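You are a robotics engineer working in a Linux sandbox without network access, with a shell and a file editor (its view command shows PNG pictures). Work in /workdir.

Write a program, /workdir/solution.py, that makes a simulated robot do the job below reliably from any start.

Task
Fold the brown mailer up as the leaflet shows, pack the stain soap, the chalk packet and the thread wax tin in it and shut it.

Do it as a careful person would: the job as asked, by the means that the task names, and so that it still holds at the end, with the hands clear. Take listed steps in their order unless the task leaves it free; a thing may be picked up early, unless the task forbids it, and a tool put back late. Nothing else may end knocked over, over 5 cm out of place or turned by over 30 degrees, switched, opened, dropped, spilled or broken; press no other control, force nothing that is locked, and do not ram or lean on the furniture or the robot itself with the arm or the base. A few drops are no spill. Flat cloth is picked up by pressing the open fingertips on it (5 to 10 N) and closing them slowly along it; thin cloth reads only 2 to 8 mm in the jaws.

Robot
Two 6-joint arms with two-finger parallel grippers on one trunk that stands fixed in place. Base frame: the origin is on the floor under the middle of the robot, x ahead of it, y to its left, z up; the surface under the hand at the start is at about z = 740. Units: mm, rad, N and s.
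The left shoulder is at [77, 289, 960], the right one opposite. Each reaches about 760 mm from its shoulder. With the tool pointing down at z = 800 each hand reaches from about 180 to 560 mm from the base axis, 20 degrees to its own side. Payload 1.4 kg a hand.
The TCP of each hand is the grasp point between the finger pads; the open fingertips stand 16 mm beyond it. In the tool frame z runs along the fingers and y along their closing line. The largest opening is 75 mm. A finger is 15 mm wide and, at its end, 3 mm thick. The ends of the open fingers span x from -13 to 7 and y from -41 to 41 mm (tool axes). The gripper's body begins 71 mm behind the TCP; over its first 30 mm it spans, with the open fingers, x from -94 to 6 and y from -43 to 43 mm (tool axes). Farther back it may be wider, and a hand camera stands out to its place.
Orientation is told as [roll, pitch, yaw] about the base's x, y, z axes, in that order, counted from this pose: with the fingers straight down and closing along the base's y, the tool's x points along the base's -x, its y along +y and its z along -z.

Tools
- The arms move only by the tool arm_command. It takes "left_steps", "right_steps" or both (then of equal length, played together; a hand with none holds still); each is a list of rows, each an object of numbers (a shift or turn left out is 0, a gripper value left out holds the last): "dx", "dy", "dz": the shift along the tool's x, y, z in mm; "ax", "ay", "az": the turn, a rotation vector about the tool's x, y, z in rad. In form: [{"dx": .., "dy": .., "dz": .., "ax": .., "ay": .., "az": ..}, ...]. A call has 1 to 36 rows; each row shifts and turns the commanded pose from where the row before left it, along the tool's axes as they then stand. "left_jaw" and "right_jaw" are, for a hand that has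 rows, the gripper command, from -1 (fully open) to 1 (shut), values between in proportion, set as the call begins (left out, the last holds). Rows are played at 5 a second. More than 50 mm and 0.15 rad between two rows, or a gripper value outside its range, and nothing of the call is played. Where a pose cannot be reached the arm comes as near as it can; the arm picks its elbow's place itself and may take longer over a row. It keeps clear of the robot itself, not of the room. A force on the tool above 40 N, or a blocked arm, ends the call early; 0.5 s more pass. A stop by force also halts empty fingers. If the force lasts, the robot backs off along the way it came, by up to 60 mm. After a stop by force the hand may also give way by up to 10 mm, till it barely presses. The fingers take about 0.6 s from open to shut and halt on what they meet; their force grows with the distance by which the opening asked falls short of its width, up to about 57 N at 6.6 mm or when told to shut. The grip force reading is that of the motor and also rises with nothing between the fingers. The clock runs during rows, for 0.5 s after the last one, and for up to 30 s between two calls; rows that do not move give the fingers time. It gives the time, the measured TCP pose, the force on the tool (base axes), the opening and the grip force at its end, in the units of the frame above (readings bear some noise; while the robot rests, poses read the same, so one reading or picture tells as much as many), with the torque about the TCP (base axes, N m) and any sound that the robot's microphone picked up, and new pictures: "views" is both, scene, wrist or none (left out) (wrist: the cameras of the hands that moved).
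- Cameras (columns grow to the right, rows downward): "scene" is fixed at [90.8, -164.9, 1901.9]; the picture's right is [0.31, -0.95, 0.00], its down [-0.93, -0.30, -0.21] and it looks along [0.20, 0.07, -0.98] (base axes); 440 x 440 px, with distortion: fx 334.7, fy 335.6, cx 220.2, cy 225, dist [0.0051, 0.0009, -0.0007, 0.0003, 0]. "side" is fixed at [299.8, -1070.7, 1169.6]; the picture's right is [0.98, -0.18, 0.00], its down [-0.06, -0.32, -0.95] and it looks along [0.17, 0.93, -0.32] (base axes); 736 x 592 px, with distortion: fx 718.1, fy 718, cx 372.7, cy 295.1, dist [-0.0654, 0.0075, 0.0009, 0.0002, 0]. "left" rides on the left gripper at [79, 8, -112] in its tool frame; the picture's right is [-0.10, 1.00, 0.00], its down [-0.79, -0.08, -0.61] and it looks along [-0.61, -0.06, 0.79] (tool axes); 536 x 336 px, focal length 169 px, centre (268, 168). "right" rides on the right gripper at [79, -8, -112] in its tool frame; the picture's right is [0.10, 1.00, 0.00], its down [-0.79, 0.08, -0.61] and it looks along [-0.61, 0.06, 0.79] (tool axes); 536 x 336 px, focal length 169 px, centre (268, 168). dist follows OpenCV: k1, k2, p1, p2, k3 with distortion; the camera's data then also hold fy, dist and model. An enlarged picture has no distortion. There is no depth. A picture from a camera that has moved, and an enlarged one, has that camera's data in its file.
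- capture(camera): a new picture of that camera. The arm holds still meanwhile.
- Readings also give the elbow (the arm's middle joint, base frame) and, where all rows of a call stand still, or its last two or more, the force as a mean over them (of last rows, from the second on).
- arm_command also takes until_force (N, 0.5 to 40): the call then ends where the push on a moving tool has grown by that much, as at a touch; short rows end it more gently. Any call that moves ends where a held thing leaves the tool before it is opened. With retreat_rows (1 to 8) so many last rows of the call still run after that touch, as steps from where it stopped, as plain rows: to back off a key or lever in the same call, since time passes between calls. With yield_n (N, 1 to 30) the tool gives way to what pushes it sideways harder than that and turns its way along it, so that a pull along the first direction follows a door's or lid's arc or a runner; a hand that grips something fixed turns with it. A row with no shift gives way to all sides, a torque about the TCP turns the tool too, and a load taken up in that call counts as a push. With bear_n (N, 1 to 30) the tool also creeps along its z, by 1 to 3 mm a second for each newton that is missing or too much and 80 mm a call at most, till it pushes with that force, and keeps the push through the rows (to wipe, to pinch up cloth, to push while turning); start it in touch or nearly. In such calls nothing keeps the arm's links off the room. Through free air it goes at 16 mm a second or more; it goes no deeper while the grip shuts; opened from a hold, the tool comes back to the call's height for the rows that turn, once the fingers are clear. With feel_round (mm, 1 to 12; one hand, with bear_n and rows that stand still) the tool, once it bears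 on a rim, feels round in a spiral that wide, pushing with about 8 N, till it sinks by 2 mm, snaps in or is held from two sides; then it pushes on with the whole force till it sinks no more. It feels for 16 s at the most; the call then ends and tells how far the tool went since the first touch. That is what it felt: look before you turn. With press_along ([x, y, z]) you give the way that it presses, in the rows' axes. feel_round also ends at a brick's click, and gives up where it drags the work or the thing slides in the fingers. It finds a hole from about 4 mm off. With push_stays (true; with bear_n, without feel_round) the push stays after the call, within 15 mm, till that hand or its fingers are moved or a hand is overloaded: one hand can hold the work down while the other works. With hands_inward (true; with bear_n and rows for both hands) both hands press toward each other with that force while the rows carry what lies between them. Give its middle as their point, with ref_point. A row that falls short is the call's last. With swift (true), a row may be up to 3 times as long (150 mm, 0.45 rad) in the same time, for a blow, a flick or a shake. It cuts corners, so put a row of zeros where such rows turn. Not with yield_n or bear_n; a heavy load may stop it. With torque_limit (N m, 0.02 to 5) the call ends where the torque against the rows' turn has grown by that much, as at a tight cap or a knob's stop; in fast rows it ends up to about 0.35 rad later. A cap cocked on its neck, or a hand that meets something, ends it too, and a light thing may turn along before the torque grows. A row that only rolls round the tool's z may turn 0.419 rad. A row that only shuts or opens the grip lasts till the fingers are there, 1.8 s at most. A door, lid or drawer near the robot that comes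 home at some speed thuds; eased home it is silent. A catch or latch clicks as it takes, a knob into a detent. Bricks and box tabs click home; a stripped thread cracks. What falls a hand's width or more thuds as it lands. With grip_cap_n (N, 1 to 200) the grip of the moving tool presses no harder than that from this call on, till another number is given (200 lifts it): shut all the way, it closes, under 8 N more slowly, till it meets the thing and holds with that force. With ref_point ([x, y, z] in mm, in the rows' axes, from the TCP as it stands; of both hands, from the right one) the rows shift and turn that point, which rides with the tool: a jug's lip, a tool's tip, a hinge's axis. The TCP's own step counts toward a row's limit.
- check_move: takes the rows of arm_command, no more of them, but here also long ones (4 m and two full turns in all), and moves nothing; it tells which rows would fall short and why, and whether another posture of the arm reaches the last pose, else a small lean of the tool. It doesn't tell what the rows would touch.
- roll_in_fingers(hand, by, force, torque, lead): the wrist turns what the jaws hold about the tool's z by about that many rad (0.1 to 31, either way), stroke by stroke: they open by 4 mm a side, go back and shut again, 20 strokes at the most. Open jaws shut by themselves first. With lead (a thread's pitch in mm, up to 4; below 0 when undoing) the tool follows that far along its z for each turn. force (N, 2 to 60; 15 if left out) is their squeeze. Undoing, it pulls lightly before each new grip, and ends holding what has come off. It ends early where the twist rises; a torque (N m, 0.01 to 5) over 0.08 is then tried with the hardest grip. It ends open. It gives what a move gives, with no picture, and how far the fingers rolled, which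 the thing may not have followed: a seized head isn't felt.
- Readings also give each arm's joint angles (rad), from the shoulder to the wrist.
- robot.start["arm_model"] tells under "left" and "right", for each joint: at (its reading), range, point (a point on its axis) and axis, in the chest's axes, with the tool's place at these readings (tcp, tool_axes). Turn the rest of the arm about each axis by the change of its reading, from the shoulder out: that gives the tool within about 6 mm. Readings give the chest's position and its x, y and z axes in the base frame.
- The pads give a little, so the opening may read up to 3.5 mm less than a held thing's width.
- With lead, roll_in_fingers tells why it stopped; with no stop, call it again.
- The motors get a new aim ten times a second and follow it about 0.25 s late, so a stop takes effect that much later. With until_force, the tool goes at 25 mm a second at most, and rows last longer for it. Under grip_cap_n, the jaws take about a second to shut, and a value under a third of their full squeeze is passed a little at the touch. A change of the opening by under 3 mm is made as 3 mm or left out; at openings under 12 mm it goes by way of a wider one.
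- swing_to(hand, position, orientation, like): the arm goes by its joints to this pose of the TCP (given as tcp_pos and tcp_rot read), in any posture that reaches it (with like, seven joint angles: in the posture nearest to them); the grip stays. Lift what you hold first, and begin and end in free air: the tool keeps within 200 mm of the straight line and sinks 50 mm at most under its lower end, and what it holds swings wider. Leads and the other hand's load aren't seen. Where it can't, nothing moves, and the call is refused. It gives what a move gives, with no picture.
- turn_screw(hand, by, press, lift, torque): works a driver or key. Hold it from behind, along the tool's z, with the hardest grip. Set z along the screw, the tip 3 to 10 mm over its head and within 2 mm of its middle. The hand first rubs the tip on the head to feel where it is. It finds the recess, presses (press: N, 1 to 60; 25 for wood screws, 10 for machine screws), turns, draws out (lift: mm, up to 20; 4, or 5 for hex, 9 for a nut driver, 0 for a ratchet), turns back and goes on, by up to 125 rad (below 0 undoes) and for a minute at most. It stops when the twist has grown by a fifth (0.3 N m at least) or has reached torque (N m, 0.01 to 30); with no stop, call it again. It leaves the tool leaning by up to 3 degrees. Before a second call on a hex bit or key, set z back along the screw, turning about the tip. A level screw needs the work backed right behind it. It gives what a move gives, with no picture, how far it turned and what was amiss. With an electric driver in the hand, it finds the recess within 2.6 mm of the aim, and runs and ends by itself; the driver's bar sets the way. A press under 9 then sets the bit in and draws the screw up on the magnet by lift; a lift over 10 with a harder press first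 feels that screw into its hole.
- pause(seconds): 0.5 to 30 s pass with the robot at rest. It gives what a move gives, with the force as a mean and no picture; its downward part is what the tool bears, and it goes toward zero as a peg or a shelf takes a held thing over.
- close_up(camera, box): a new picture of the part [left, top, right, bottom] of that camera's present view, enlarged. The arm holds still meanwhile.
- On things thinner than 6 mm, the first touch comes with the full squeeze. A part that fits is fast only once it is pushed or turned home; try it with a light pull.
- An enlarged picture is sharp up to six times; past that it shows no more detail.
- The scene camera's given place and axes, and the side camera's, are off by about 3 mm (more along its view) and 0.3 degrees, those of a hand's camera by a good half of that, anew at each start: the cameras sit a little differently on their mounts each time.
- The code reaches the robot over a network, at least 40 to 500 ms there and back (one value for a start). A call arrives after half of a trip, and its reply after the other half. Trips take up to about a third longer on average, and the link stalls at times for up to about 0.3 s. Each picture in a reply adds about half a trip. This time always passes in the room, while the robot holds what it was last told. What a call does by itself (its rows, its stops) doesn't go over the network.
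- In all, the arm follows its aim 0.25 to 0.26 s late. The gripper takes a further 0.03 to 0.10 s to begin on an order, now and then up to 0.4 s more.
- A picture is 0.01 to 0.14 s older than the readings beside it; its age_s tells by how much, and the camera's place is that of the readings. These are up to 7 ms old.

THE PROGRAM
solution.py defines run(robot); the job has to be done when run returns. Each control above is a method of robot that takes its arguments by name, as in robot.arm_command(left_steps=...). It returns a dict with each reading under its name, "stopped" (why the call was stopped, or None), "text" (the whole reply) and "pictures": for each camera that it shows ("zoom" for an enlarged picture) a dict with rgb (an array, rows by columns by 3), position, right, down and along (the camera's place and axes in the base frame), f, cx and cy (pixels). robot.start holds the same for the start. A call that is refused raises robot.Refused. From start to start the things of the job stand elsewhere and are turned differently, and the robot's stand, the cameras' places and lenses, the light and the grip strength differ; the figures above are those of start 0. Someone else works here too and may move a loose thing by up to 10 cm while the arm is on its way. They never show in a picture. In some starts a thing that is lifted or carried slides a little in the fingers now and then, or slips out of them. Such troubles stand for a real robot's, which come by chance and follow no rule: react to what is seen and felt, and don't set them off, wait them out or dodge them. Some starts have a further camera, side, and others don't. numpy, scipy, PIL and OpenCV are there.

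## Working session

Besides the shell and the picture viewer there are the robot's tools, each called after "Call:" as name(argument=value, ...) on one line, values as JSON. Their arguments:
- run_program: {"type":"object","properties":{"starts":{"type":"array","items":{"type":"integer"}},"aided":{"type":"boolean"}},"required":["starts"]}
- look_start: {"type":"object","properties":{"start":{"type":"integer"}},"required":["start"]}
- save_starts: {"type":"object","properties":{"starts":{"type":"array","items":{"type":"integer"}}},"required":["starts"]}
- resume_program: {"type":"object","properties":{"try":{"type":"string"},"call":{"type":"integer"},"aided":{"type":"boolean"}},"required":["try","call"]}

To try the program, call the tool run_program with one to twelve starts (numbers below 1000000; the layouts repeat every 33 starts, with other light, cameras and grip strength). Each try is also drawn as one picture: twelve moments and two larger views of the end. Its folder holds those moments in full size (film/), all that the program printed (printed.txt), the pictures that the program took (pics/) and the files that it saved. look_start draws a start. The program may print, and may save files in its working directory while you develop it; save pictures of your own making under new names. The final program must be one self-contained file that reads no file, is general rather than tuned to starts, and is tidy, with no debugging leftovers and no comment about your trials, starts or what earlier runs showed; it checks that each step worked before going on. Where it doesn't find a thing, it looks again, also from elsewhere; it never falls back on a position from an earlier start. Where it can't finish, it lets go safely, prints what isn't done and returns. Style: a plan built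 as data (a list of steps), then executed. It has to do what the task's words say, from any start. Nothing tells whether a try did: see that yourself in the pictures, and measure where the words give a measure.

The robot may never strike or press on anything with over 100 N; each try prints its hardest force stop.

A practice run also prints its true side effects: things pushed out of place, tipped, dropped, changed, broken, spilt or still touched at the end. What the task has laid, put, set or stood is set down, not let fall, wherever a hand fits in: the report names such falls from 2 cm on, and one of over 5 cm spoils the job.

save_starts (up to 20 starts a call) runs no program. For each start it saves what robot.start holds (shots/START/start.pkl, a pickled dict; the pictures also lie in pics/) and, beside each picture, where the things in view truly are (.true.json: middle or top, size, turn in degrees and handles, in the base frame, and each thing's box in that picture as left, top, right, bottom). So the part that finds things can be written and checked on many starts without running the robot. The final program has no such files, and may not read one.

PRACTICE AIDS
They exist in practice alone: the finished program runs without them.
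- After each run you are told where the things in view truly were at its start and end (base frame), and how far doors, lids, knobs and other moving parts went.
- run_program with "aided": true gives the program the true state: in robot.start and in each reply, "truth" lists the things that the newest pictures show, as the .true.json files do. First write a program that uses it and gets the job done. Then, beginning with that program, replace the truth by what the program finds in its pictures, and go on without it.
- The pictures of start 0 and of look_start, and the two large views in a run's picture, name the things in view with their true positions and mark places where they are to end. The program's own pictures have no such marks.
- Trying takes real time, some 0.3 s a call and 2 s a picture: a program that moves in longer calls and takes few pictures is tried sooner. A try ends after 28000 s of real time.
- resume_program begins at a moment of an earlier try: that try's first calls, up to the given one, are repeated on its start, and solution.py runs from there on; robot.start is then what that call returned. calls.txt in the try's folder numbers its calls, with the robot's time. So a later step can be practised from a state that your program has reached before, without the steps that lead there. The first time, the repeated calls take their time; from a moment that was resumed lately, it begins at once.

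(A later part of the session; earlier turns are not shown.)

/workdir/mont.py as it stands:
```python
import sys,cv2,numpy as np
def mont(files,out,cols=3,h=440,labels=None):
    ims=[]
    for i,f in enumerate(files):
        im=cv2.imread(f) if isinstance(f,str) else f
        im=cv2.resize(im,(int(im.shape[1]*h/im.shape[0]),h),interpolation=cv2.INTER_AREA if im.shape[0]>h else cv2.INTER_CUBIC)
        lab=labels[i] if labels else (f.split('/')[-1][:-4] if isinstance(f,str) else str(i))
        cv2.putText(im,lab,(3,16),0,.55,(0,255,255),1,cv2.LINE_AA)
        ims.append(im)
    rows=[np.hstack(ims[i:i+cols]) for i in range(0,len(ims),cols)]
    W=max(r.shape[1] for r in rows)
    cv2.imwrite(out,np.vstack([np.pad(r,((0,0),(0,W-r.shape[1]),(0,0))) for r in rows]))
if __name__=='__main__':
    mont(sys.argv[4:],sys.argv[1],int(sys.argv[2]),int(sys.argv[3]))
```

```bash
cd /workdir; ls; ls runs | tail -5; ls runs/048_start14; cat exp/roll.py; cat src/20_mailer.py
```

```text
build.py
dry.py
exp
last.sh
mont.py
pics
runs
shots
solution.py
src
start0
tools
v
044_start14
045_start14
046_start14
047_start14
048_start14
calls.txt
ck_squeezed.pkl
ck_z30.pkl
ck_z73.pkl
film
film.png
log.txt
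pics
printed.txt
s000_up.jpg
s001_up.jpg
s002_z73.jpg
s003_press.jpg
s004_z58.jpg
s005_z46.jpg
s006_z36.jpg
s007_z30.jpg
s008_z30.jpg
s009_o20.jpg
s010_squeeze.jpg
s011_squeeze.jpg
s012_tab.jpg
s013_open.jpg
s014_open.jpg
solution.py
def cam(az): return turn(Z,az)@X
def mirror(hand,lx,ly,az):
    s=-own(hand); return pointing(s*lx,ly,cam(az)*vec(s,1,1))
def flap(h,th,ph): return {f'{h} outer':th,f'{h} top':ph/2,f'{h} inner':ph/2}
def hold_wall(job,h,a=82,force=20):
    b=job.body; o=other(h); s=-own(h); r=mirror(h,24,90-a,180)
    spot=panel_poses(Pose(),{'front':a})['front']((-58*s,-104,1.5))
    b.move({o:[job.tip(spot+(-120*s,-15,110),r),job.tip(spot-70*r[:,2],r)]},jaws={o:40},step=40,angle=.13)
    b.follow(o,[job.tip(spot-40*r[:,2],r),job.tip(spot-15*r[:,2],r),job.tip(spot,r)])
    b.grip(o,0); b.move({o:[job.tip(spot,r,force=-force*Z)]}); believe(job,{},front=a)
def start_flap(job,h):
    b=job.body; s=-own(h); finger=vec(0,-20*s,0); r=mirror(h,-10,3,-90)
    b.move({h:[job.tip((s*270,-8,70),r,finger)]},jaws={h:40},step=40,angle=.13)
    job.catch(h,(s*246,-8),-s*X,r,finger)
    U=lambda th,ph,F,pre,out=0:job.against(f'{h} inner',(s*(246+out),-8,0),flap(h,th,ph),r,finger,F,pre)
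    b.move({h:[U(0,0,-4,8),U(0,0,-1,8)]})
    b.move({h:[U(1,2,.5,7),U(3,6,1,7),U(6,12,1.3,6.5),U(9,22,1.5,6),U(11,35,1.5,5.5),U(12,50,1.5,5)]},step=4); truth(job,'lift'); where(job,h)
    b.move({h:[U(12,50,0,1.5),U(7,36,0,.5,3),U(3,22,0,0,10),U(0,15,0,0,25)]},step=10); believe(job,truth(job,'gap',side=False),**{SHORT(k):v for k,v in flap(h,0,14).items()})
def roll(job,h):
    b=job.body; s=-own(h); Y0=-20
    R=lambda th,ph:mirror(h,np.interp(th+ph,[20,140,180,220,260],[-38,-30,-20,-12,-4]),np.interp(th+ph,[20,140],[5,22]),-90)
    def V(th,ph,F,o=0,d=46,off=3,pre=0):
        return job.against(f'{h} inner',(s*(179+d),Y0,-off),flap(h,th,ph),R(th,ph),vec(0,s*o/2,0),F,pre)
    b.move({h:[job.tip((s*275,Y0,15),R(0,14))]},jaws={h:0},step=15)
    b.follow(h,[job.tip((s*255,Y0,5),R(0,14)),job.tip((s*238,Y0,5),R(0,14),force=-s*X)])
    b.follow(h,[V(th,ph,1.3,d=55,off=12-th/12) for th,ph in ((8,22),(18,28),(30,33),(45,38),(60,42),(75,46),(88,52))]); truth(job,'up'); where(job,h)
    def G(x,z,o,lean,F): return job.tip((s*x,Y0,z),mirror(h,lean,22,-90),vec(0,s*o/2,0),(0,0,-F))
    for o in (24,48,68): b.move({h:[G(64,117,o,-28,1)]},jaws={h:o},step=10)
    for x,z,o,lean,F in ((57,103,66,-25,2),(52,88,64,-23,3),(51,73,61,-20,3),(53,58,57,-16,3),(58,46,50,-12,3),(66,36,41,-8,2),(76,30,31,-4,2)):
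        b.follow(h,[G(x,z,o,lean,F)],jaws={h:o})
        if z==73: truth(job,'z73',side=False); unhold(job,other(h)); press_ear(job,other(h)); checkpoint(job,'z73')
        if z in (58,46,36): truth(job,f'z{z}',side=False)
    truth(job,'z30'); where(job,h)
def G(job,h,x,z,o,lean,F):
    s=-own(h); return job.tip((s*x,-20,z),mirror(h,lean,22,-90),vec(0,s*o/2,0),(0,0,-F))
def squeeze(job,h):
    b=job.body
    b.move({h:[G(job,h,88,30,20,0,3)]},jaws={h:20},rest=1); truth(job,'o20',side=False)
    b.move({h:[G(job,h,100,30,0,0,4)]},jaws={h:0},rest=3); truth(job,'squeeze'); zoom(job,'tab',job.box((95,0,5)),120,'scene'); where(job,h)
    b.move({h:[G(job,h,100,30,0,0,0)]},jaws={h:40},rest=3); truth(job,'open')
def unhold(job,o):
    b=job.body; p=job.arms[o].goal; b.move({o:[p]},step=5); b.grip(o,40); b.move({o:[p.shifted(-60*p.r[:,2])]})
def press_ear(job,h,F=6):
    b=job.body; r=mirror(h,-22,28,-170); a0=job.shape['back']; s=-own(h)
    def P(a,F,up=0):
        p=panel_poses(Pose(),{**job.shape,'back':a})[h+' back ear']((145*s,61.5+57+up,1.5))
        return job.tip(p,r,force=-F*Z)
    b.move({h:[job.tip((150*s,-40,130),r),P(a0,0,35)]},jaws={h:0},step=40,angle=.13)
    b.follow(h,[P(a0,0,20),P(a0,0,10)])
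    b.move({h:[P(a0,0,0),P((a0+90)/2,2),P(91,4),P(92,F)]},step=5); believe(job,truth(job,'press',side=False),back=90); where(job,h)
def lid_back(job,to=-35):
    b=job.body; h='left'; r=mirror(h,-22,28,-170); a0=job.shape['back']
    def P(a,F,up=0):
        p=panel_poses(Pose(),{**job.shape,'back':a})['left back ear']((-145,61.5+57+up,1.5))
        return job.tip(p,r,force=-F*Z)
    b.move({h:[job.tip((-190,-20,130),r),P(a0,0,35)]},jaws={h:0},step=40,angle=.13)
    b.follow(h,[P(a0,0,20),P(a0,0,10)])
    b.move({h:[P(a0,0,0),P((a0+90)/2,2),P(91,4),P(92,14)]},step=5); believe(job,truth(job,'press',side=False),back=90); where(job,h)
    h='right'; R=lambda a:pointing(-20,np.interp(a,[-50,25],[48,56]),-Y)
    def U(a,F,off=3): return job.against('lid',(40,240,CARD+off),{'lid':a},R(a),(0,0,0),-F)
    a0=job.shape['lid']
    b.move({h:[job.tip((170,-30,170),R(-50)),U(a0,0,45)]},jaws={h:0},step=40,angle=.13)
    b.follow(h,[U(a0,0,15)]+[U(a,1.3) for a in range(15,to-1,-10)],step=15); truth(job,'lid'); where(job,h,'left')
    b.move({h:[U(a,0,8) for a in range(to,16,10)]+[U(20,0,30),job.tip((170,-30,170),R(-50))]},step=20); believe(job,truth(job,'lidrel',side=False),lid=-5)
    b.move({'left':[P(90,0),P(90,0,25),job.tip((-190,-20,130),r)]}); believe(job,truth(job,'free',side=False))
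def experiment(job):
    roll(job,'right'); checkpoint(job,'z30'); squeeze(job,'right'); checkpoint(job,'squeezed')
def dry(job):
    believe(job,{},front=77,back=83,lid=-8,Lfe=85,Rfe=88,Rbe=88,Lbe=80); hold_wall(job,'right',88); start_flap(job,'right'); experiment(job)


# ---------------------------------------------------------------- the mailer
# Its frame lies on the table under the middle of the floor panel: x runs to
# the right side wall, y to the back wall. Outlines are those of the flat blank.

CARD = 3.0


def _mirrored(outline):
    return [(-x, y) for x, y in outline[::-1]]


def _panels():
    """name -> (parent, point on the crease, axis of folding up, outline)"""
    front = [(0, -119.6), (5.5, -121), (9.7, -125.3), (11, -130.5), (100.2, -130.5), (100.2, -61.5)]
    tuck = [(87.4, 250), (87.4, 291.5), (85.8, 299.6), (80.6, 307), (73.8, 311.4), (65.7, 313)]
    ear = [(100.2, 64.9), (153.5, 64.9), (157.4, 68.7), (157.4, 112.7), (132, 126.5), (100.2, 128.3)]
    panels = {
        "floor": (None, None, None, [(103.3, -61.5), (103.3, 61.5), (-103.3, 61.5), (-103.3, -61.5)]),
        "front": ("floor", (0, -61.5), -X, front + _mirrored(front[1:])),
        "back": ("floor", (0, 61.5), X, [(100.2, 61.5), (100.2, 130.6), (-100.2, 130.6), (-100.2, 61.5)]),
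        "lid": ("back", (0, 130.6), X, [(92.6, 130.6), (92.6, 250), (-92.6, 250), (-92.6, 130.6)]),
        "tuck": ("lid", (0, 250), X, tuck + _mirrored(tuck)),
    }
    sided = {
        "front ear": ("front", 100, [(x, -y) for x, y in ear[::-1]]),
        "back ear": ("back", 100, ear),
        "wing": ("lid", 92.3, [(92.6, 133.7), (101, 134.8), (111, 138.3), (121, 145), (133, 157),
                               (143, 169.4), (151.9, 183.8), (151.9, 222.4), (92.6, 243.8)]),
        "outer": ("floor", 103.3, [(103.3, -62.8), (172.4, -62.8), (172.4, 62.8), (103.3, 62.8)]),
        "top": ("{} outer", 172.4, [(172.4, -59), (179.2, -58.8), (179.2, 58.8), (172.4, 59)]),
        "inner": ("{} top", 179.2, [(179.2, -58.8), (246, -55.7), (246, -44.3), (249, -42), (249, -22.5),
                                    (246, -20.2), (246, 20.2), (249, 22.5), (249, 42), (246, 44.3),
                                    (246, 55.7), (179.2, 58.8)]),
    }
    for side, sign in (("left", -1), ("right", 1)):
        for name, (parent, x, outline) in sided.items():
            panels[f"{side} {name}"] = (parent.format(side), (sign * x, 0), -sign * Y,
                                        outline if sign > 0 else _mirrored(outline))
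    return panels


PANELS = _panels()


def panel_poses(base, angles):
    """Where each panel's part of the flat blank lies with the creases at these angles."""
    poses = {"floor": base}
    for name, (parent, point, axis, _) in PANELS.items():
        if parent:
            poses[name] = poses[parent] * hinge(vec(*point, CARD / 2), axis, angles.get(name, 0))
    return poses


def rim_samples(outline, spacing):
    """Points along a counter-clockwise outline, with their outward normals."""
    points, normals = [], []
    for a, b in zip(outline, outline[1:] + outline[:1]):
        a, b = vec(*a, 0), vec(*b, 0)
        length = np.linalg.norm(b - a)
        if length > 6:
            n = max(1, int(length / spacing))
            along = (b - a) / length
            points += [a + along * (1.5 + (length - 3) * (i + 0.5) / n) for i in range(n)]
            normals += [np.cross(along, Z)] * n
    return np.array(points).reshape(-1, 3), np.array(normals).reshape(-1, 3)


def _blank_rim():
    polygons = [np.array(p[3], np.float32) for p in PANELS.values()]
    samples = [rim_samples(p[3], 4) for p in PANELS.values()]
    points, normals = (np.concatenate(s) for s in zip(*samples))
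    free = [all(cv2.pointPolygonTest(g, tuple(p[:2]), False) < 0 for g in polygons)
            for p in points + 5 * normals]
    return points[free] + CARD * Z, normals[free]


BLANK_RIM = _blank_rim()
```

```bash
cd /workdir; cat src/10_base.py src/40_arm.py
```

```text
import cv2
import numpy as np
from scipy.optimize import least_squares

TABLE = 740.0
HANDS = ("left", "right")
X, Y, Z = np.eye(3)


class Failed(Exception):
    """A step could not be done."""


# ---------------------------------------------------------------- geometry

def vec(*v):
    return np.array(v, float)


def unit(v):
    return np.asarray(v, float) / np.linalg.norm(v)


def rot(v):
    """Rotation matrix of a rotation vector."""
    return cv2.Rodrigues(np.asarray(v, float))[0]


def rotvec(m):
    v = vec(m[2, 1] - m[1, 2], m[0, 2] - m[2, 0], m[1, 0] - m[0, 1]) / 2
    s, c = np.linalg.norm(v), (np.trace(m) - 1) / 2
    if c < -0.99:
        return cv2.Rodrigues(m)[0].ravel()
    return v if s < 1e-9 else v / s * np.arctan2(s, c)


def turn(axis, degrees):
    return rot(np.asarray(axis, float) * np.radians(degrees))


def wrap(degrees):
    return (degrees + 180) % 360 - 180


class Pose:
    """A rigid placement: position p and rotation r."""

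    def __init__(self, p=(0, 0, 0), r=np.eye(3)):
        self.p, self.r = np.array(p, float), np.array(r, float)

    def __mul__(self, other):
        return Pose(self.p + self.r @ other.p, self.r @ other.r)

    def __call__(self, points):
        return np.asarray(points, float) @ self.r.T + self.p

    def inverse(self):
        return Pose(-self.r.T @ self.p, self.r.T)

    def shifted(self, by):
        return Pose(self.p + by, self.r)

    def nudged(self, twist):
        return Pose(self.p + twist[:3], rot(twist[3:]) @ self.r)

    def twist_to(self, other):
        return np.r_[other.p - self.p, rotvec(other.r @ self.r.T)]

    @property
    def yaw(self):
        return np.degrees(np.arctan2(self.r[1, 0], self.r[0, 0]))


def hinge(point, axis, degrees):
    r = turn(axis, degrees)
    return Pose(point - r @ point, r)


def on_table(x, y, yaw):
    return Pose((x, y, TABLE), turn(Z, yaw))


# ---------------------------------------------------------------- the arms

TIP = Pose((0, 0, 16))
DOWN = np.diag([-1.0, 1.0, -1.0])
JOINTS = [0, 1, 3, 4, 5, 6]


class Arm:
    """One arm's kinematics, its calibration and what it was last told.

    Poses are those of the point between the fingertips.
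    """

    PLAY = np.radians([0.23, 0.07, 0.03, 0.05, 0.09, 0.07])
    SAG = np.radians([0, 0.04, 0.05, 0.6, 1.05, 0])
    STIFFNESS = vec(80, 80, 80, 10, 10, 10)
    BIAS = np.radians([0, -0.4, -0.1, -0.2, 0, 0])
    # joint zeros, base shift, base tilt, camera shift, camera turn, extra sag
    SPREAD = np.r_[0.02, 0.02, 0.02, 0.04, 0.04, 0.04, 12, 8, 5, 0.01, 0.025, [1.7] * 3, [0.004] * 3, 0.001, 0.005]

    def __init__(self, name, start):
        self.name = name
        model = start["arm_model"][name]
        self.zero = np.array(model["at"])[JOINTS]
        self.low, self.high = np.array(model["range"])[JOINTS].T
        chest = Pose(start["chest position"], np.array(start["chest axes"]).T)
        self.points = chest(np.array(model["point"])[JOINTS])
        self.axes = np.array([unit(chest.r @ a) for a in np.array(model["axis"])[JOINTS]])
        u, _, v = np.linalg.svd(np.array(model["tool_axes"]).T)
        self.home = chest * Pose(model["tcp"], u @ v) * TIP
        self.errors = np.zeros(len(self.SPREAD))
        self.sightings = []
        self.read(start)
        self.mount = self.nominal(self.q).inverse() * View(start["pictures"][name]).pose
        self.aim, self.sent = self.q.copy(), self.q.copy()
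        self.way, self.trim = np.zeros(6), np.zeros(6)
        self.goal, self.push = self.pose(), np.zeros(3)

    def read(self, reply):
        self.q = np.array(reply[self.name + "_joint angles"])[JOINTS]
        self.width = reply[self.name + "_grip_width"]
        self.force = np.array(reply[self.name + "_wrist_force"])

    def chain(self, q):
        """The tip's pose, and the joints' points and axes."""
        p, r, points, axes = np.zeros(3), np.eye(3), [], []
        for point, axis, angle in zip(self.points, self.axes, q - self.zero):
            o, a = p + r @ point, r @ axis
            step = rot(a * angle)
            p, r = o + step @ (p - o), step @ r
            points.append(o)
            axes.append(a)
        return Pose(p, r) * self.home, np.array(points), np.array(axes)

    def nominal(self, q):
        return self.chain(q)[0]

    def weight(self, q):
        """The torque of the arm's own weight on each joint."""
        tip, points, axes = self.chain(q)
        masses = np.array([(points[1] + points[2]) / 2, (points[2] + points[3]) / 2, points[4], tip((-40, 0, -126))])
        carried = np.array([[0, 0, 0, 0], [1.2, 1, 0.7, 0.8], [0, 1, 0.7, 0.8], [0, 0, 0.7, 0.8],
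                            [0, 0, 0, 0.8], [0, 0, 0, 0.8]])
        levers = carried @ masses - carried.sum(1)[:, None] * points
        return -0.00981 * (levers[:, 1] * axes[:, 0] - levers[:, 0] * axes[:, 1])

    def true(self, q, play=0, errors=None, weight=None):
        """Where the tip really is at these readings."""
        e = self.errors if errors is None else errors
        weight = self.weight(q) if weight is None else weight
        sag = (self.SAG + vec(0, e[17], 0, e[18], 0, 0)) * weight
        tip = self.nominal(q + e[:6] + sag - self.PLAY * play)
        tilt = rot(vec(e[9], e[10], 0))
        return Pose(self.points[0] + e[6:9] + tilt @ (tip.p - self.points[0]), tilt @ tip.r)

    def play(self):
        return np.clip((self.sent - self.q) / vec(0.004, 0.01, 0.01, 0.01, 0.01, 0.01), -1, 1)

    def strain(self):
        """The torque that each joint surely puts on the world, beyond its friction."""
        lag, drag = self.sent - self.q - self.BIAS, self.drag(self.q)
        return self.STIFFNESS * (lag - np.clip(lag, -drag, drag))

    def pose(self):
        return self.true(self.q, self.play(), weight=self.weight(self.q) - self.strain())

    def torques(self, q, push):
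        return self.jacobian(q)[:3].T @ push / 1000

    def felt(self):
        """The force that the tip puts on the world; its part across the fingers is the surer one."""
        trust = 1 / (self.STIFFNESS * self.drag(self.q))
        lever = self.jacobian(self.q)[:3].T / 1000
        torque = self.STIFFNESS * (self.sent - self.q - self.BIAS - self.drag(self.q) * self.way)
        return np.linalg.lstsq(lever * trust[:, None], torque * trust, rcond=None)[0]

    def lens(self, errors=None):
        e = self.errors if errors is None else errors
        return self.mount.nudged(e[11:17])

    def jacobian(self, q):
        tip, points, axes = self.chain(q)
        return np.vstack([np.cross(axes, tip.p - points).T, axes.T])

    def solve(self, pose, q, push=np.zeros(3), margin=0.07):
        """The readings near q at which the tip is at this pose, or None."""
        for _ in range(25):
            miss = self.true(q, weight=self.weight(q) - self.torques(q, push)).twist_to(pose)
            if np.abs(miss[:3]).max() < 0.05 and np.abs(miss[3:]).max() < 3e-4:
                return q if (q > self.low + margin).all() and (q < self.high - margin).all() and q[2] > 0.35 else None
            step = np.linalg.lstsq(self.jacobian(q), miss, rcond=None)[0]
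            q = q + step * min(1, 0.4 / np.abs(step).max())
        return None

    def drag(self, q):
        """By how much each joint trails its command for friction."""
        return np.radians([0.25, np.clip(0.175 * self.weight(q)[1] - 0.3, 0.5, 2), 0.9, 0.8, 0.85, 0.85])

    def command(self):
        """The joint command that brings the arm to rest at its aim."""
        spring = self.torques(self.aim, self.push) / self.STIFFNESS
        return self.aim + self.drag(self.aim) * self.way + self.trim + self.BIAS + spring

    def learn(self, lens, information):
        """Refit the calibration with one more measured pose of the hand's camera."""
        spread = 0.3 * np.linalg.inv(information) + np.diag(np.repeat((0.5, 0.0015), 3) ** 2)
        self.sightings.append((self.q, self.play(), self.weight(self.q), lens,
                               np.linalg.cholesky(np.linalg.inv(spread)).T))

        def misses(scaled):
            e = scaled * self.SPREAD
            return np.concatenate([scaled] + [w @ (self.true(q, play, e, weight) * self.lens(e)).twist_to(seen)
                                              for q, play, weight, seen, w in self.sightings])

        fit = least_squares(misses, self.errors / self.SPREAD, loss="soft_l1", f_scale=2, max_nfev=12)
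        self.errors = fit.x * self.SPREAD
        self.goal = self.true(self.aim)


def between(start, waypoints, step, angle):
    """Poses from start through the waypoints, at most step mm and angle rad apart."""
    poses = []
    for goal in waypoints:
        twist = start.twist_to(goal)
        n = max(1, int(np.ceil(max(np.linalg.norm(twist[:3]) / step, np.linalg.norm(twist[3:]) / angle) - 1e-6)))
        poses += [start.nudged(twist * (i + 1) / n) for i in range(n)]
        start = goal
    return poses


class Body:
    """Moves the two arms and takes pictures."""

    def __init__(self, robot):
        self.robot, self.reply = robot, robot.start
        self.arms = {h: Arm(h, robot.start) for h in HANDS}
        self.scene = View(robot.start["pictures"]["scene"])
        self.overhead = self.scene.pose

    def take(self, reply):
        self.reply = reply
        for arm in self.arms.values():
            arm.read(reply)

    def play(self, commands, jaws=None, rest=0, **options):
        """Send joint commands, one list for each hand that moves, as rows."""
        n = max(len(c) for c in commands.values()) + rest
        tracks = {h: [self.arms[h].nominal(q) * TIP.inverse() for q in [self.arms[h].sent] + c + c[-1:] * (n - len(c))]
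                  for h, c in commands.items()}
        rows = {h: [] for h in commands}
        for i in range(n):
            parts = max(len(between(t[i], [t[i + 1]], 48, 0.145)) for t in tracks.values())
            for h, t in tracks.items():
                poses = [t[i].nudged(t[i].twist_to(t[i + 1]) * k / parts) for k in range(parts + 1)]
                for a, b in zip(poses, poses[1:]):
                    step = a.inverse() * b
                    rows[h].append(dict(zip(("dx", "dy", "dz", "ax", "ay", "az"),
                                            np.r_[step.p, rotvec(step.r)].tolist())))
        for h, opening in (jaws or {}).items():
            options[h + "_jaw"] = float(np.clip(1 - opening / 37.5, -1, 1))
        for i in range(0, max(map(len, rows.values())), 36):
            self.take(self.robot.arm_command(**{h + "_steps": r[i:i + 36] for h, r in rows.items()}, **options))
            if self.reply["stopped"] or any("as far as" in key for key in self.reply):
                for h in commands:
                    arm = self.arms[h]
                    arm.sent, arm.aim, arm.way = arm.q.copy(), arm.q.copy(), np.zeros(6)
                    arm.goal, arm.push = arm.pose(), np.zeros(3)
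                raise Failed(f"the arm was stopped: {self.reply['stopped'] or [k + str(v) for k, v in self.reply.items() if 'as far as' in k]}")
        for h, c in commands.items():
            self.arms[h].sent = c[-1]

    def move(self, ways, step=25, angle=0.1, **options):
        """Take each hand through its waypoints: poses, or poses with the force that the tip is to put on the world."""
        plans = {}
        for h, waypoints in ways.items():
            arm, plans[h] = self.arms[h], []
            q, pose, push = arm.aim, arm.goal, arm.push
            for waypoint in waypoints:
                goal, force = waypoint if isinstance(waypoint, tuple) else (waypoint, np.zeros(3))
                twist = pose.twist_to(goal)
                n = int(np.ceil(max(np.linalg.norm(twist[:3]) / step, np.linalg.norm(twist[3:]) / angle,
                                    np.linalg.norm(force - push) / 3, 1e-3)))
                for t in np.arange(1, n + 1) / n:
                    q = arm.solve(pose.nudged(twist * t), q, push + (force - push) * t)
                    if q is None:
                        raise Failed(f"the {h} hand cannot reach {goal.p.round()}")
                    plans[h].append((q, pose.nudged(twist * t), push + (force - push) * t))
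                pose, push = goal, force
        commands = {h: [] for h in ways}
        for h, plan in plans.items():
            arm = self.arms[h]
            for q, arm.goal, arm.push in plan:
                arm.way = np.clip(arm.way + (q - arm.aim) / 0.004, -1, 1)
                arm.trim = arm.trim * np.exp(-np.abs(q - arm.aim).max() / 0.9)
                arm.aim = q
                commands[h].append(arm.command())
        self.play(commands, **options)

    def follow(self, hand, waypoints, step=10, gain=0.7, most=3, **options):
        """Take a hand through its waypoints, making up at each for what it missed, with at most so many newtons."""
        arm = self.arms[hand]
        for waypoint in waypoints:
            self.move({hand: [waypoint]}, step, **options)
            lag = np.linalg.solve(arm.jacobian(arm.q), arm.pose().twist_to(arm.goal))
            limit = most * vec(0.5, 0.5, 0.4, 0.25, 0.2, 0.06) / arm.STIFFNESS + arm.drag(arm.aim)
            TRACE.append(arm.pose().p - arm.goal.p)
            arm.trim = np.clip(arm.trim + gain * lag, -limit, limit)

    def grip(self, hand, opening, rest=3, **options):
        self.play({hand: [self.arms[hand].sent]}, {hand: opening}, rest, **options)

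    def wrist_view(self, hand):
        arm = self.arms[hand]
        self.seen = self.robot.capture(camera=hand)
        return View(self.seen["pictures"][hand], arm.pose() * arm.lens())

    def scene_view(self, middle=None, size=0):
        """The whole overhead picture, or an enlarged square of that size in mm round a point."""
        if middle is None:
            self.seen = self.robot.capture(camera="scene")
            return View(self.seen["pictures"]["scene"], self.overhead)
        side = min(self.scene.rgb.shape[:2])
        half = int(np.clip(size / 2 * self.scene.focal[0] / self.scene.pose.inverse()(middle)[2], side / 12, side / 2))
        u, v = np.clip(self.scene.project(middle), half, np.array(self.scene.rgb.shape[1::-1]) - half).astype(int).tolist()
        self.seen = self.robot.close_up(camera="scene", box=[u - half, v - half, u + half, v + half])
        return View(self.seen["pictures"]["zoom"], self.overhead)
```

```bash
cd /workdir; cat src/50_job.py exp/dev.py build.py last.sh
```

```text
# ---------------------------------------------------------------- the job

def facing(yaw, lean=0, towards=0):
    """A tool orientation: fingers down and turned by yaw, then leant so that the tips lead towards an azimuth."""
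    return turn(turn(Z, towards) @ -Y, lean) @ turn(Z, yaw) @ DOWN


def pointing(lean_x, lean_y, camera):
    """A tool orientation whose tips lead by these angles along x and y, with the hand's camera towards a direction."""
    z = unit((np.tan(np.radians(lean_x)), np.tan(np.radians(lean_y)), -1))
    y = unit(np.cross(z, camera))
    return np.c_[np.cross(y, z), y, z]


def own(hand):
    return 1 if hand == "left" else -1


def other(hand):
    return HANDS[hand == "left"]


def natural(hand, point, least=20):
    """The pose in which a hand reaches a point most easily."""
    out = point[:2] - (60, 300 * own(hand))
    azimuth = np.degrees(np.arctan2(out[1], out[0]))
    return Pose(point, facing(azimuth, max(least, (np.linalg.norm(out) - 440) / 4.5), azimuth))


MIDDLE = vec(0, 55, 0)


def press_spots():
    """Places on the flat blank where a fingertip can press."""
    polygons = [np.array(p[3], np.float32) for p in PANELS.values()]
    return np.array([(x, y, CARD) for x in range(-225, 226, 15) for y in range(-112, 300, 15)
                     if max(cv2.pointPolygonTest(g, (x, y), True) for g in polygons) > 14])


def slide_path(start, goal, turning):
    """Poses of the blank while it turns about its middle and that middle goes straight."""
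    a, b = start(MIDDLE), goal(MIDDLE)
    n = int(max(abs(turning) / 4, np.linalg.norm(b - a) / 10)) + 1
    return [on_table(*(a + (b - a) * t)[:2], start.yaw + turning * t) * Pose(-MIDDLE) for t in np.arange(n + 1) / n]


class Job:
    def __init__(self, robot):
        self.body = Body(robot)
        self.arms = self.body.arms
        self.box, self.shape, self.edge = None, {}, 0

    # ---- looking

    def park(self, hands=HANDS):
        self.body.move({h: [Pose((250, 400 * own(h), 950), facing(0))] for h in hands}, step=40, angle=0.13)

    def find_blank(self):
        rough, share = search_blank(self.body.scene_view())
        view = self.body.scene_view(rough((0, 90, 0)), 640)
        given = view.pose
        fit_to_blank(view, rough, 12)
        seen = given * view.pose.inverse() * rough
        middle = seen((0, 60, 0))
        middle = given.p + (middle - given.p) * (TABLE - given.p[2]) / (middle[2] - given.p[2])
        self.box = on_table(*(middle - turn(Z, seen.yaw) @ vec(0, 60, 0))[:2], seen.yaw)
        view.pose = given
        agree, _ = fit_to_blank(view, self.box, 5, (4, 0.005))
        self.body.overhead = view.pose

    def calibrate(self):
        views = [(330, 200, 900, 0, 10, -30), (360, 120, 830, -70, 10, -60), (300, 90, 850, -120, 25, -90),
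                 (400, 60, 820, 20, 35, 0), (380, 0, 830, -40, 35, -100), (280, 60, 820, 40, 5, 0),
                 (380, 180, 810, -20, 25, -120)]
        for h in HANDS:
            s, arm = own(h), self.arms[h]
            for x, y, z, yaw, lean, towards in views:
                self.body.move({h: [Pose((x, s * y, z), facing(s * yaw, lean, s * towards))]}, step=40, angle=0.13, rest=2)
                view = self.body.wrist_view(h)
                agree, information = fit_to_blank(view, self.box, 25 if len(arm.sightings) < 3 else 12)
                if agree > 50:
                    arm.learn(view.pose, information)
            self.park([h])

    def locate(self, loose=(), reach=18):
        view = self.body.scene_view(self.box((0, 50, 30)), 620)
        self.box, self.shape, share = fit_mailer(view, self.box, self.shape, loose, reach)
        return share

    # ---- sliding the flat blank

    def slide(self, goal, turning):
        """Press on the flat blank with both hands and take it as far towards the goal as they reach."""
        path, spots = slide_path(self.box, goal, turning), press_spots()
        tracks = np.array([pose(spots) for pose in path])
        room = {}
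        for h in HANDS:
            out = np.linalg.norm(tracks[..., :2] - (60, 300 * own(h)), axis=-1)
            room[h] = np.minimum.reduce([580 - out, out - 250, tracks[..., 0] - max(self.edge + 25, 285)])
        apart = np.linalg.norm(spots[:, None] - spots, axis=-1) - 220
        across = tracks[:, :, None, 1] - tracks[:, None, :, 1] - 180
        margin = np.minimum(np.minimum(room["left"][:, :, None], room["right"][:, None]), np.minimum(apart, across))
        margin = np.minimum.accumulate(margin)
        last = int((margin.max((1, 2)) >= 0).sum()) - 1
        if last < 1:
            raise Failed("the blank is out of reach")
        chosen = np.unravel_index(margin[last].argmax(), apart.shape)
        ways = {h: tracks[:last + 1, i] for h, i in zip(HANDS, chosen)}
        self.body.move({h: [natural(h, w[0] + 70 * Z)] for h, w in ways.items()}, jaws=dict.fromkeys(HANDS, 0),
                       step=40, angle=0.13)
        self.body.move({h: [natural(h, w[0] + 10 * Z), (natural(h, w[0]), -10 * Z)] for h, w in ways.items()}, step=12)
        self.body.move({h: [(natural(h, p), -10 * Z + 5 * unit(d)) for p, d in zip(w, np.gradient(w, axis=0))]
                        for h, w in ways.items()}, step=12)
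        self.body.move({h: [(natural(h, w[-1]), -8 * Z), natural(h, w[-1] + 5 * Z), natural(h, w[-1] + 70 * Z)]
                        for h, w in ways.items()})
        self.box = path[last]

    # ---- folding

    def tip(self, point, r, finger=(0, 0, 0), force=(0, 0, 0)):
        """The waypoint that puts a fingertip at a point with a force, all in the mailer's frame."""
        return self.box * Pose(point, r) * Pose(-np.asarray(finger)), self.box.r @ force

    def against(self, panel, spot, angles, r, finger, across=0, along=0):
        """The waypoint that pushes a spot of a panel's outer face, across the panel and along it towards its crease."""
        pose = panel_poses(Pose(), {**self.shape, **angles})[panel]
        point = pose(spot)
        point[2] = max(point[2], 0)
        return self.tip(point, r, finger, pose.r @ (across * Z + along * np.cross(PANELS[panel][2], Z)))

    def hold(self, hand, point, r, force=22):
        point = vec(*point, CARD)
        self.body.move({hand: [self.tip(point - 90 * r[:, 2], r)]}, jaws={hand: 0}, step=40, angle=0.13)
        self.body.move({hand: [self.tip(point + 20 * Z, r), self.tip(point + 4 * Z, r),
                               self.tip(point, r, force=-force * Z)]}, step=15)

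    def withdraw(self, hand, by=90):
        pose = self.arms[hand].goal
        self.body.move({hand: [pose, pose.shifted(12 * Z), pose.shifted(12 * Z - by * pose.r[:, 2])]})

    def catch(self, hand, edge, inward, r, finger, push=5):
        """Set a fingertip on the table outside a panel's edge and slide it up against the edge."""
        arm, edge = self.arms[hand], vec(*edge, 0)
        for gap in (5, 8, 11):
            start = edge - gap * inward
            self.body.move({hand: [self.tip(start + 25 * Z, r, finger), self.tip(start + 8 * Z, r, finger)]}, step=15)
            self.body.move({hand: [self.tip(start, r, finger), self.tip(start, r, finger, -4 * Z)]}, step=3)
            landed = self.box.inverse()(arm.pose()(finger))
            goal = landed + inward * ((edge - landed) @ inward)
            self.body.move({hand: [self.tip(landed, r, finger, 1.5 * inward - 4 * Z),
                                   self.tip(goal, r, finger, 0.6 * push * inward - 4 * Z),
                                   self.tip(goal, r, finger, push * inward - 4 * Z)]}, step=2, rest=1)
            caught = self.box.inverse()(arm.pose()(finger))
            log("  land", landed, "catch", caught, "felt", self.box.r.T @ arm.felt())
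            if (edge - landed) @ inward > -1 and (caught - edge) @ inward < 6 and caught[2] - landed[2] < 2:
                return
            self.body.move({hand: [self.tip(caught + 10 * Z, r, finger)]})
        raise Failed("a fingertip did not catch the card's edge")

# ---- development harness
import pickle, copy, base64, zlib, traceback
np.set_printoptions(precision=1, suppress=True, linewidth=220)
_LOG=[]; _SNAP=[]; TRACE=[]
def log(*a):
    open('log.txt','a').write(' '.join(f'{x:.1f}' if isinstance(x,(float,np.floating)) else str(x) for x in a)+'\n')
class Counted:
    def __init__(s,robot,n=0): s._r=robot; s.n=n; s.start=robot.start; s.Refused=robot.Refused
    def __getattr__(s,name):
        k=name;f=getattr(s._r,k)
        def g(**kw):
            r=f(**kw); s.n+=1
            extra=[f'{k}: {v}' for k,v in r.items() if not any(w in k for w in ('tcp','force','torque','grip_','joint','elbow','chest','time','text','stopped','truth','pictures','taken'))]
            if extra and name!='check_move': log('   note',s.n,extra)
            return r
        return g
SHORT=lambda n:n.replace('brown mailer ','').replace('left ','L').replace('right ','R').replace(' wall','').replace('wall ','').replace('lid wing','wing').replace('front ear','fe').replace('back ear','be').replace(' flap','')
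ORDER='front back Lfe Rfe Lbe Rbe Louter Ltop Linner Router Rtop Rinner lid Lwing Rwing tuck'.split()
def truth(job,tag='',cams=('scene',),side=True):
    """log the true angles and keep pictures"""
    b=job.body; T={}
    if TRACE: log('    misses',' '.join('(%.0f %.0f %.0f)'%tuple(job.box.r.T@m) for m in TRACE)); TRACE.clear()
    for cam in cams:
        if cam=='scene': b.scene_view(job.box((0,30,40)),520); r=b.seen
        else: r=b.robot.capture(camera=cam)
        for t in r.get('truth',[]): T[t['name']]=t
        _SNAP.append((tag,list(r['pictures'].values())[0]['rgb']))
    if side and 'side' in job.sidecam:
        v=View(job.sidecam['side']);m=job.box((0,20,70));u=v.project(m);k=230*v.focal[0]/v.pose.inverse()(m)[2]
        H,W=v.rgb.shape[:2];k=min(k,H/1.6-1);u=np.clip(u,[k,k*.8],[W-k,H-k*.8])
        r=b.robot.close_up(camera='side',box=[int(u[0]-k),int(u[1]-k*.8),int(u[0]+k),int(u[1]+k*.8)])
        for t in r.get('truth',[]): T[t['name']]=t
        _SNAP.append((tag,r['pictures']['zoom']['rgb']))
    for i,(t,im) in enumerate(_SNAP):
        if im is not None: cv2.imwrite(f's{i:03d}_{t.replace(" ","_")}.jpg',im[:,:,::-1]); _SNAP[i]=(t,None)
    A={SHORT(n):t['now'] for n,t in T.items() if 'now' in t}
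    m=T.get('brown mailer')
    if m:
        P={SHORT(n):t for n,t in T.items()}; frame=on_table(*m['centre'][:2],m['yaw'])
        for wall,k in (('back',1),('front',-1)):
            for e,sx in (('L',-1),('R',1)):
                n=e+wall[0]+'e'
                if wall not in A and n in P:
                    c=frame.inverse()(P[n]['centre']); G=np.arange(0,170,.5)
                    A[wall]=G[np.argmin([np.linalg.norm((panel_poses(Pose(),{wall:g,LONG[n]:A[n]})[LONG[n]]((sx*128.7,k*96.6,1.5))-c)[1:]) for g in G])]
        if 'lid' not in A and 'back' in A:
            for e,sx in (('L',-1),('R',1)):
                n=e+'wing'
                if 'lid' not in A and n in P:
                    c=frame.inverse()(P[n]['centre']); G=np.arange(-60,120,.5)
                    A['lid']=G[np.argmin([np.linalg.norm((panel_poses(Pose(),{'back':A['back'],'lid':g,LONG[n]:A[n]})[LONG[n]]((sx*122.2,188.7,1.5))-c)[1:]) for g in G])]
    log(f'[{b.robot.n}] {tag}:',' '.join(f'{k}={A[k]:.0f}' for k in ORDER if k in A and abs(A[k])>.5),'| ?',','.join(k for k in ORDER if k not in A),'|',m and (m['centre'],m['yaw'],m['tilt']))
    return A
def zoom(job,tag,point,size=80,cam='side'):
    b=job.body; v=View(job.sidecam['side']) if cam=='side' else b.scene
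    u=v.project(point);k=max(size/2*v.focal[0]/v.pose.inverse()(point)[2],20)
    r=b.robot.close_up(camera=cam,box=[int(u[0]-k),int(u[1]-k*.8),int(u[0]+k),int(u[1]+k*.8)])
    cv2.imwrite(f's{len(_SNAP):03d}_{tag}.jpg',r['pictures']['zoom']['rgb'][:,:,::-1]); _SNAP.append((tag,None))
    A={SHORT(t['name']):t['now'] for t in r.get('truth',[]) if 'now' in t}
    log(f'[{b.robot.n}] {tag}:',' '.join(f'{k}={A[k]:.0f}' for k in ORDER if k in A and abs(A[k])>.5))
    return A
def where(job,*hands,tag=''):
    for h in hands:
        a=job.arms[h];p=a.pose()
        log('   ',tag,h[0],'tip',job.box.inverse()(p.p),'miss',job.box.r.T@(p.p-a.goal.p),'read',-job.box.r.T@a.force,'felt',job.box.r.T@a.felt(),'w',a.width)
def checkpoint(job,name):
    r=job.body.robot; job.body.robot=None; seen,rep=job.body.seen,job.body.reply; job.body.seen=job.body.reply=None
    def enc(o):
        if isinstance(o,(Job,Body,Arm,Pose,View)) or type(o).__module__==Job.__module__ and hasattr(o,'__dict__'): return ('@obj',type(o).__name__,enc(o.__dict__))
        if isinstance(o,dict): return {k:enc(v) for k,v in o.items()}
        if isinstance(o,(list,tuple)): return type(o)(enc(v) for v in o)
        if isinstance(o,np.ndarray) and o.ndim==3 and o.size>1e5: return ('@zeros',o.shape,str(o.dtype))
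        return o
    pickle.dump((r.n,enc(job)),open(f'ck_{name}.pkl','wb')); job.body.robot=r; job.body.seen,job.body.reply=seen,rep
    log(f'checkpoint {name} at call {r.n}')
def restore(robot):
    def dec(o):
        if isinstance(o,tuple) and len(o)==3 and isinstance(o[0],str) and o[0]=='@obj':
            c=globals()[o[1]];x=c.__new__(c);x.__dict__.update(dec(o[2]));return x
        if isinstance(o,tuple) and len(o)==3 and isinstance(o[0],str) and o[0]=='@zeros': return np.zeros(o[1],o[2])
        if isinstance(o,dict): return {k:dec(v) for k,v in o.items()}
        if isinstance(o,(list,tuple)): return type(o)(dec(v) for v in o)
        return o
    n,e=pickle.loads(zlib.decompress(base64.b64decode(STATE)));job=dec(e);job.body.robot=Counted(robot,n);job.body.seen=None;job.body.reply=robot.start;job.arms=job.body.arms
    for a in job.arms.values(): a.__dict__.setdefault('push',np.zeros(3))
    job.__dict__.setdefault('shape',{}); job.__dict__.setdefault('edge',0)
    return job
LONG={SHORT('brown mailer '+n):n for n in []}
for _n in PANELS: LONG[_n.replace('left ','L').replace('right ','R').replace('front ear','fe').replace('back ear','be')]=_n
DRY=False
def expect(w,**k): return w
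def believe(job,A,**want):
    job.shape.update({LONG[k]:v for k,v in want.items()})
    job.shape.update({LONG[k]:v for k,v in A.items() if k in LONG})
def run(robot):
    if STATE: job=restore(robot)
    else:
        job=Job(Counted(robot)); job.sidecam={k:v for k,v in robot.start['pictures'].items() if k=='side'}
    try: experiment(job)
    except Exception: log(traceback.format_exc())
#!/usr/bin/env python3
"""build.py EXPERIMENT [CHECKPOINT.pkl]: assemble a development solution.py"""
import sys,glob,base64,zlib,pickle
src=''.join(open(f).read() for f in sorted(glob.glob('src/[1-8]*.py')))
state=None
if len(sys.argv)>2:
    raw=open(sys.argv[2],'rb').read(); state=base64.b64encode(zlib.compress(raw)).decode()
    print('try',sys.argv[2].split('/')[-2],'call',pickle.loads(raw)[0])
out=src+open('exp/dev.py').read()+f'\nSTATE={state!r}\n'+open(f'exp/{sys.argv[1]}.py').read()
compile(out,'solution.py','exec'); open('solution.py','w').write(out)
#!/bin/bash
# last.sh [cols] [height] [glob]: newest run's log and a montage of its snapshots
cd /workdir; R=${R:-$(ls -dt runs/*/ | head -1)}; echo $R; cut -c1-260 $R/log.txt | tail -${N:-70}
F=$(ls $R/${3:-s*}.jpg 2>/dev/null); [ -n "$F" ] && python3 mont.py v/a.png ${1:-4} ${2:-330} $F
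true
```

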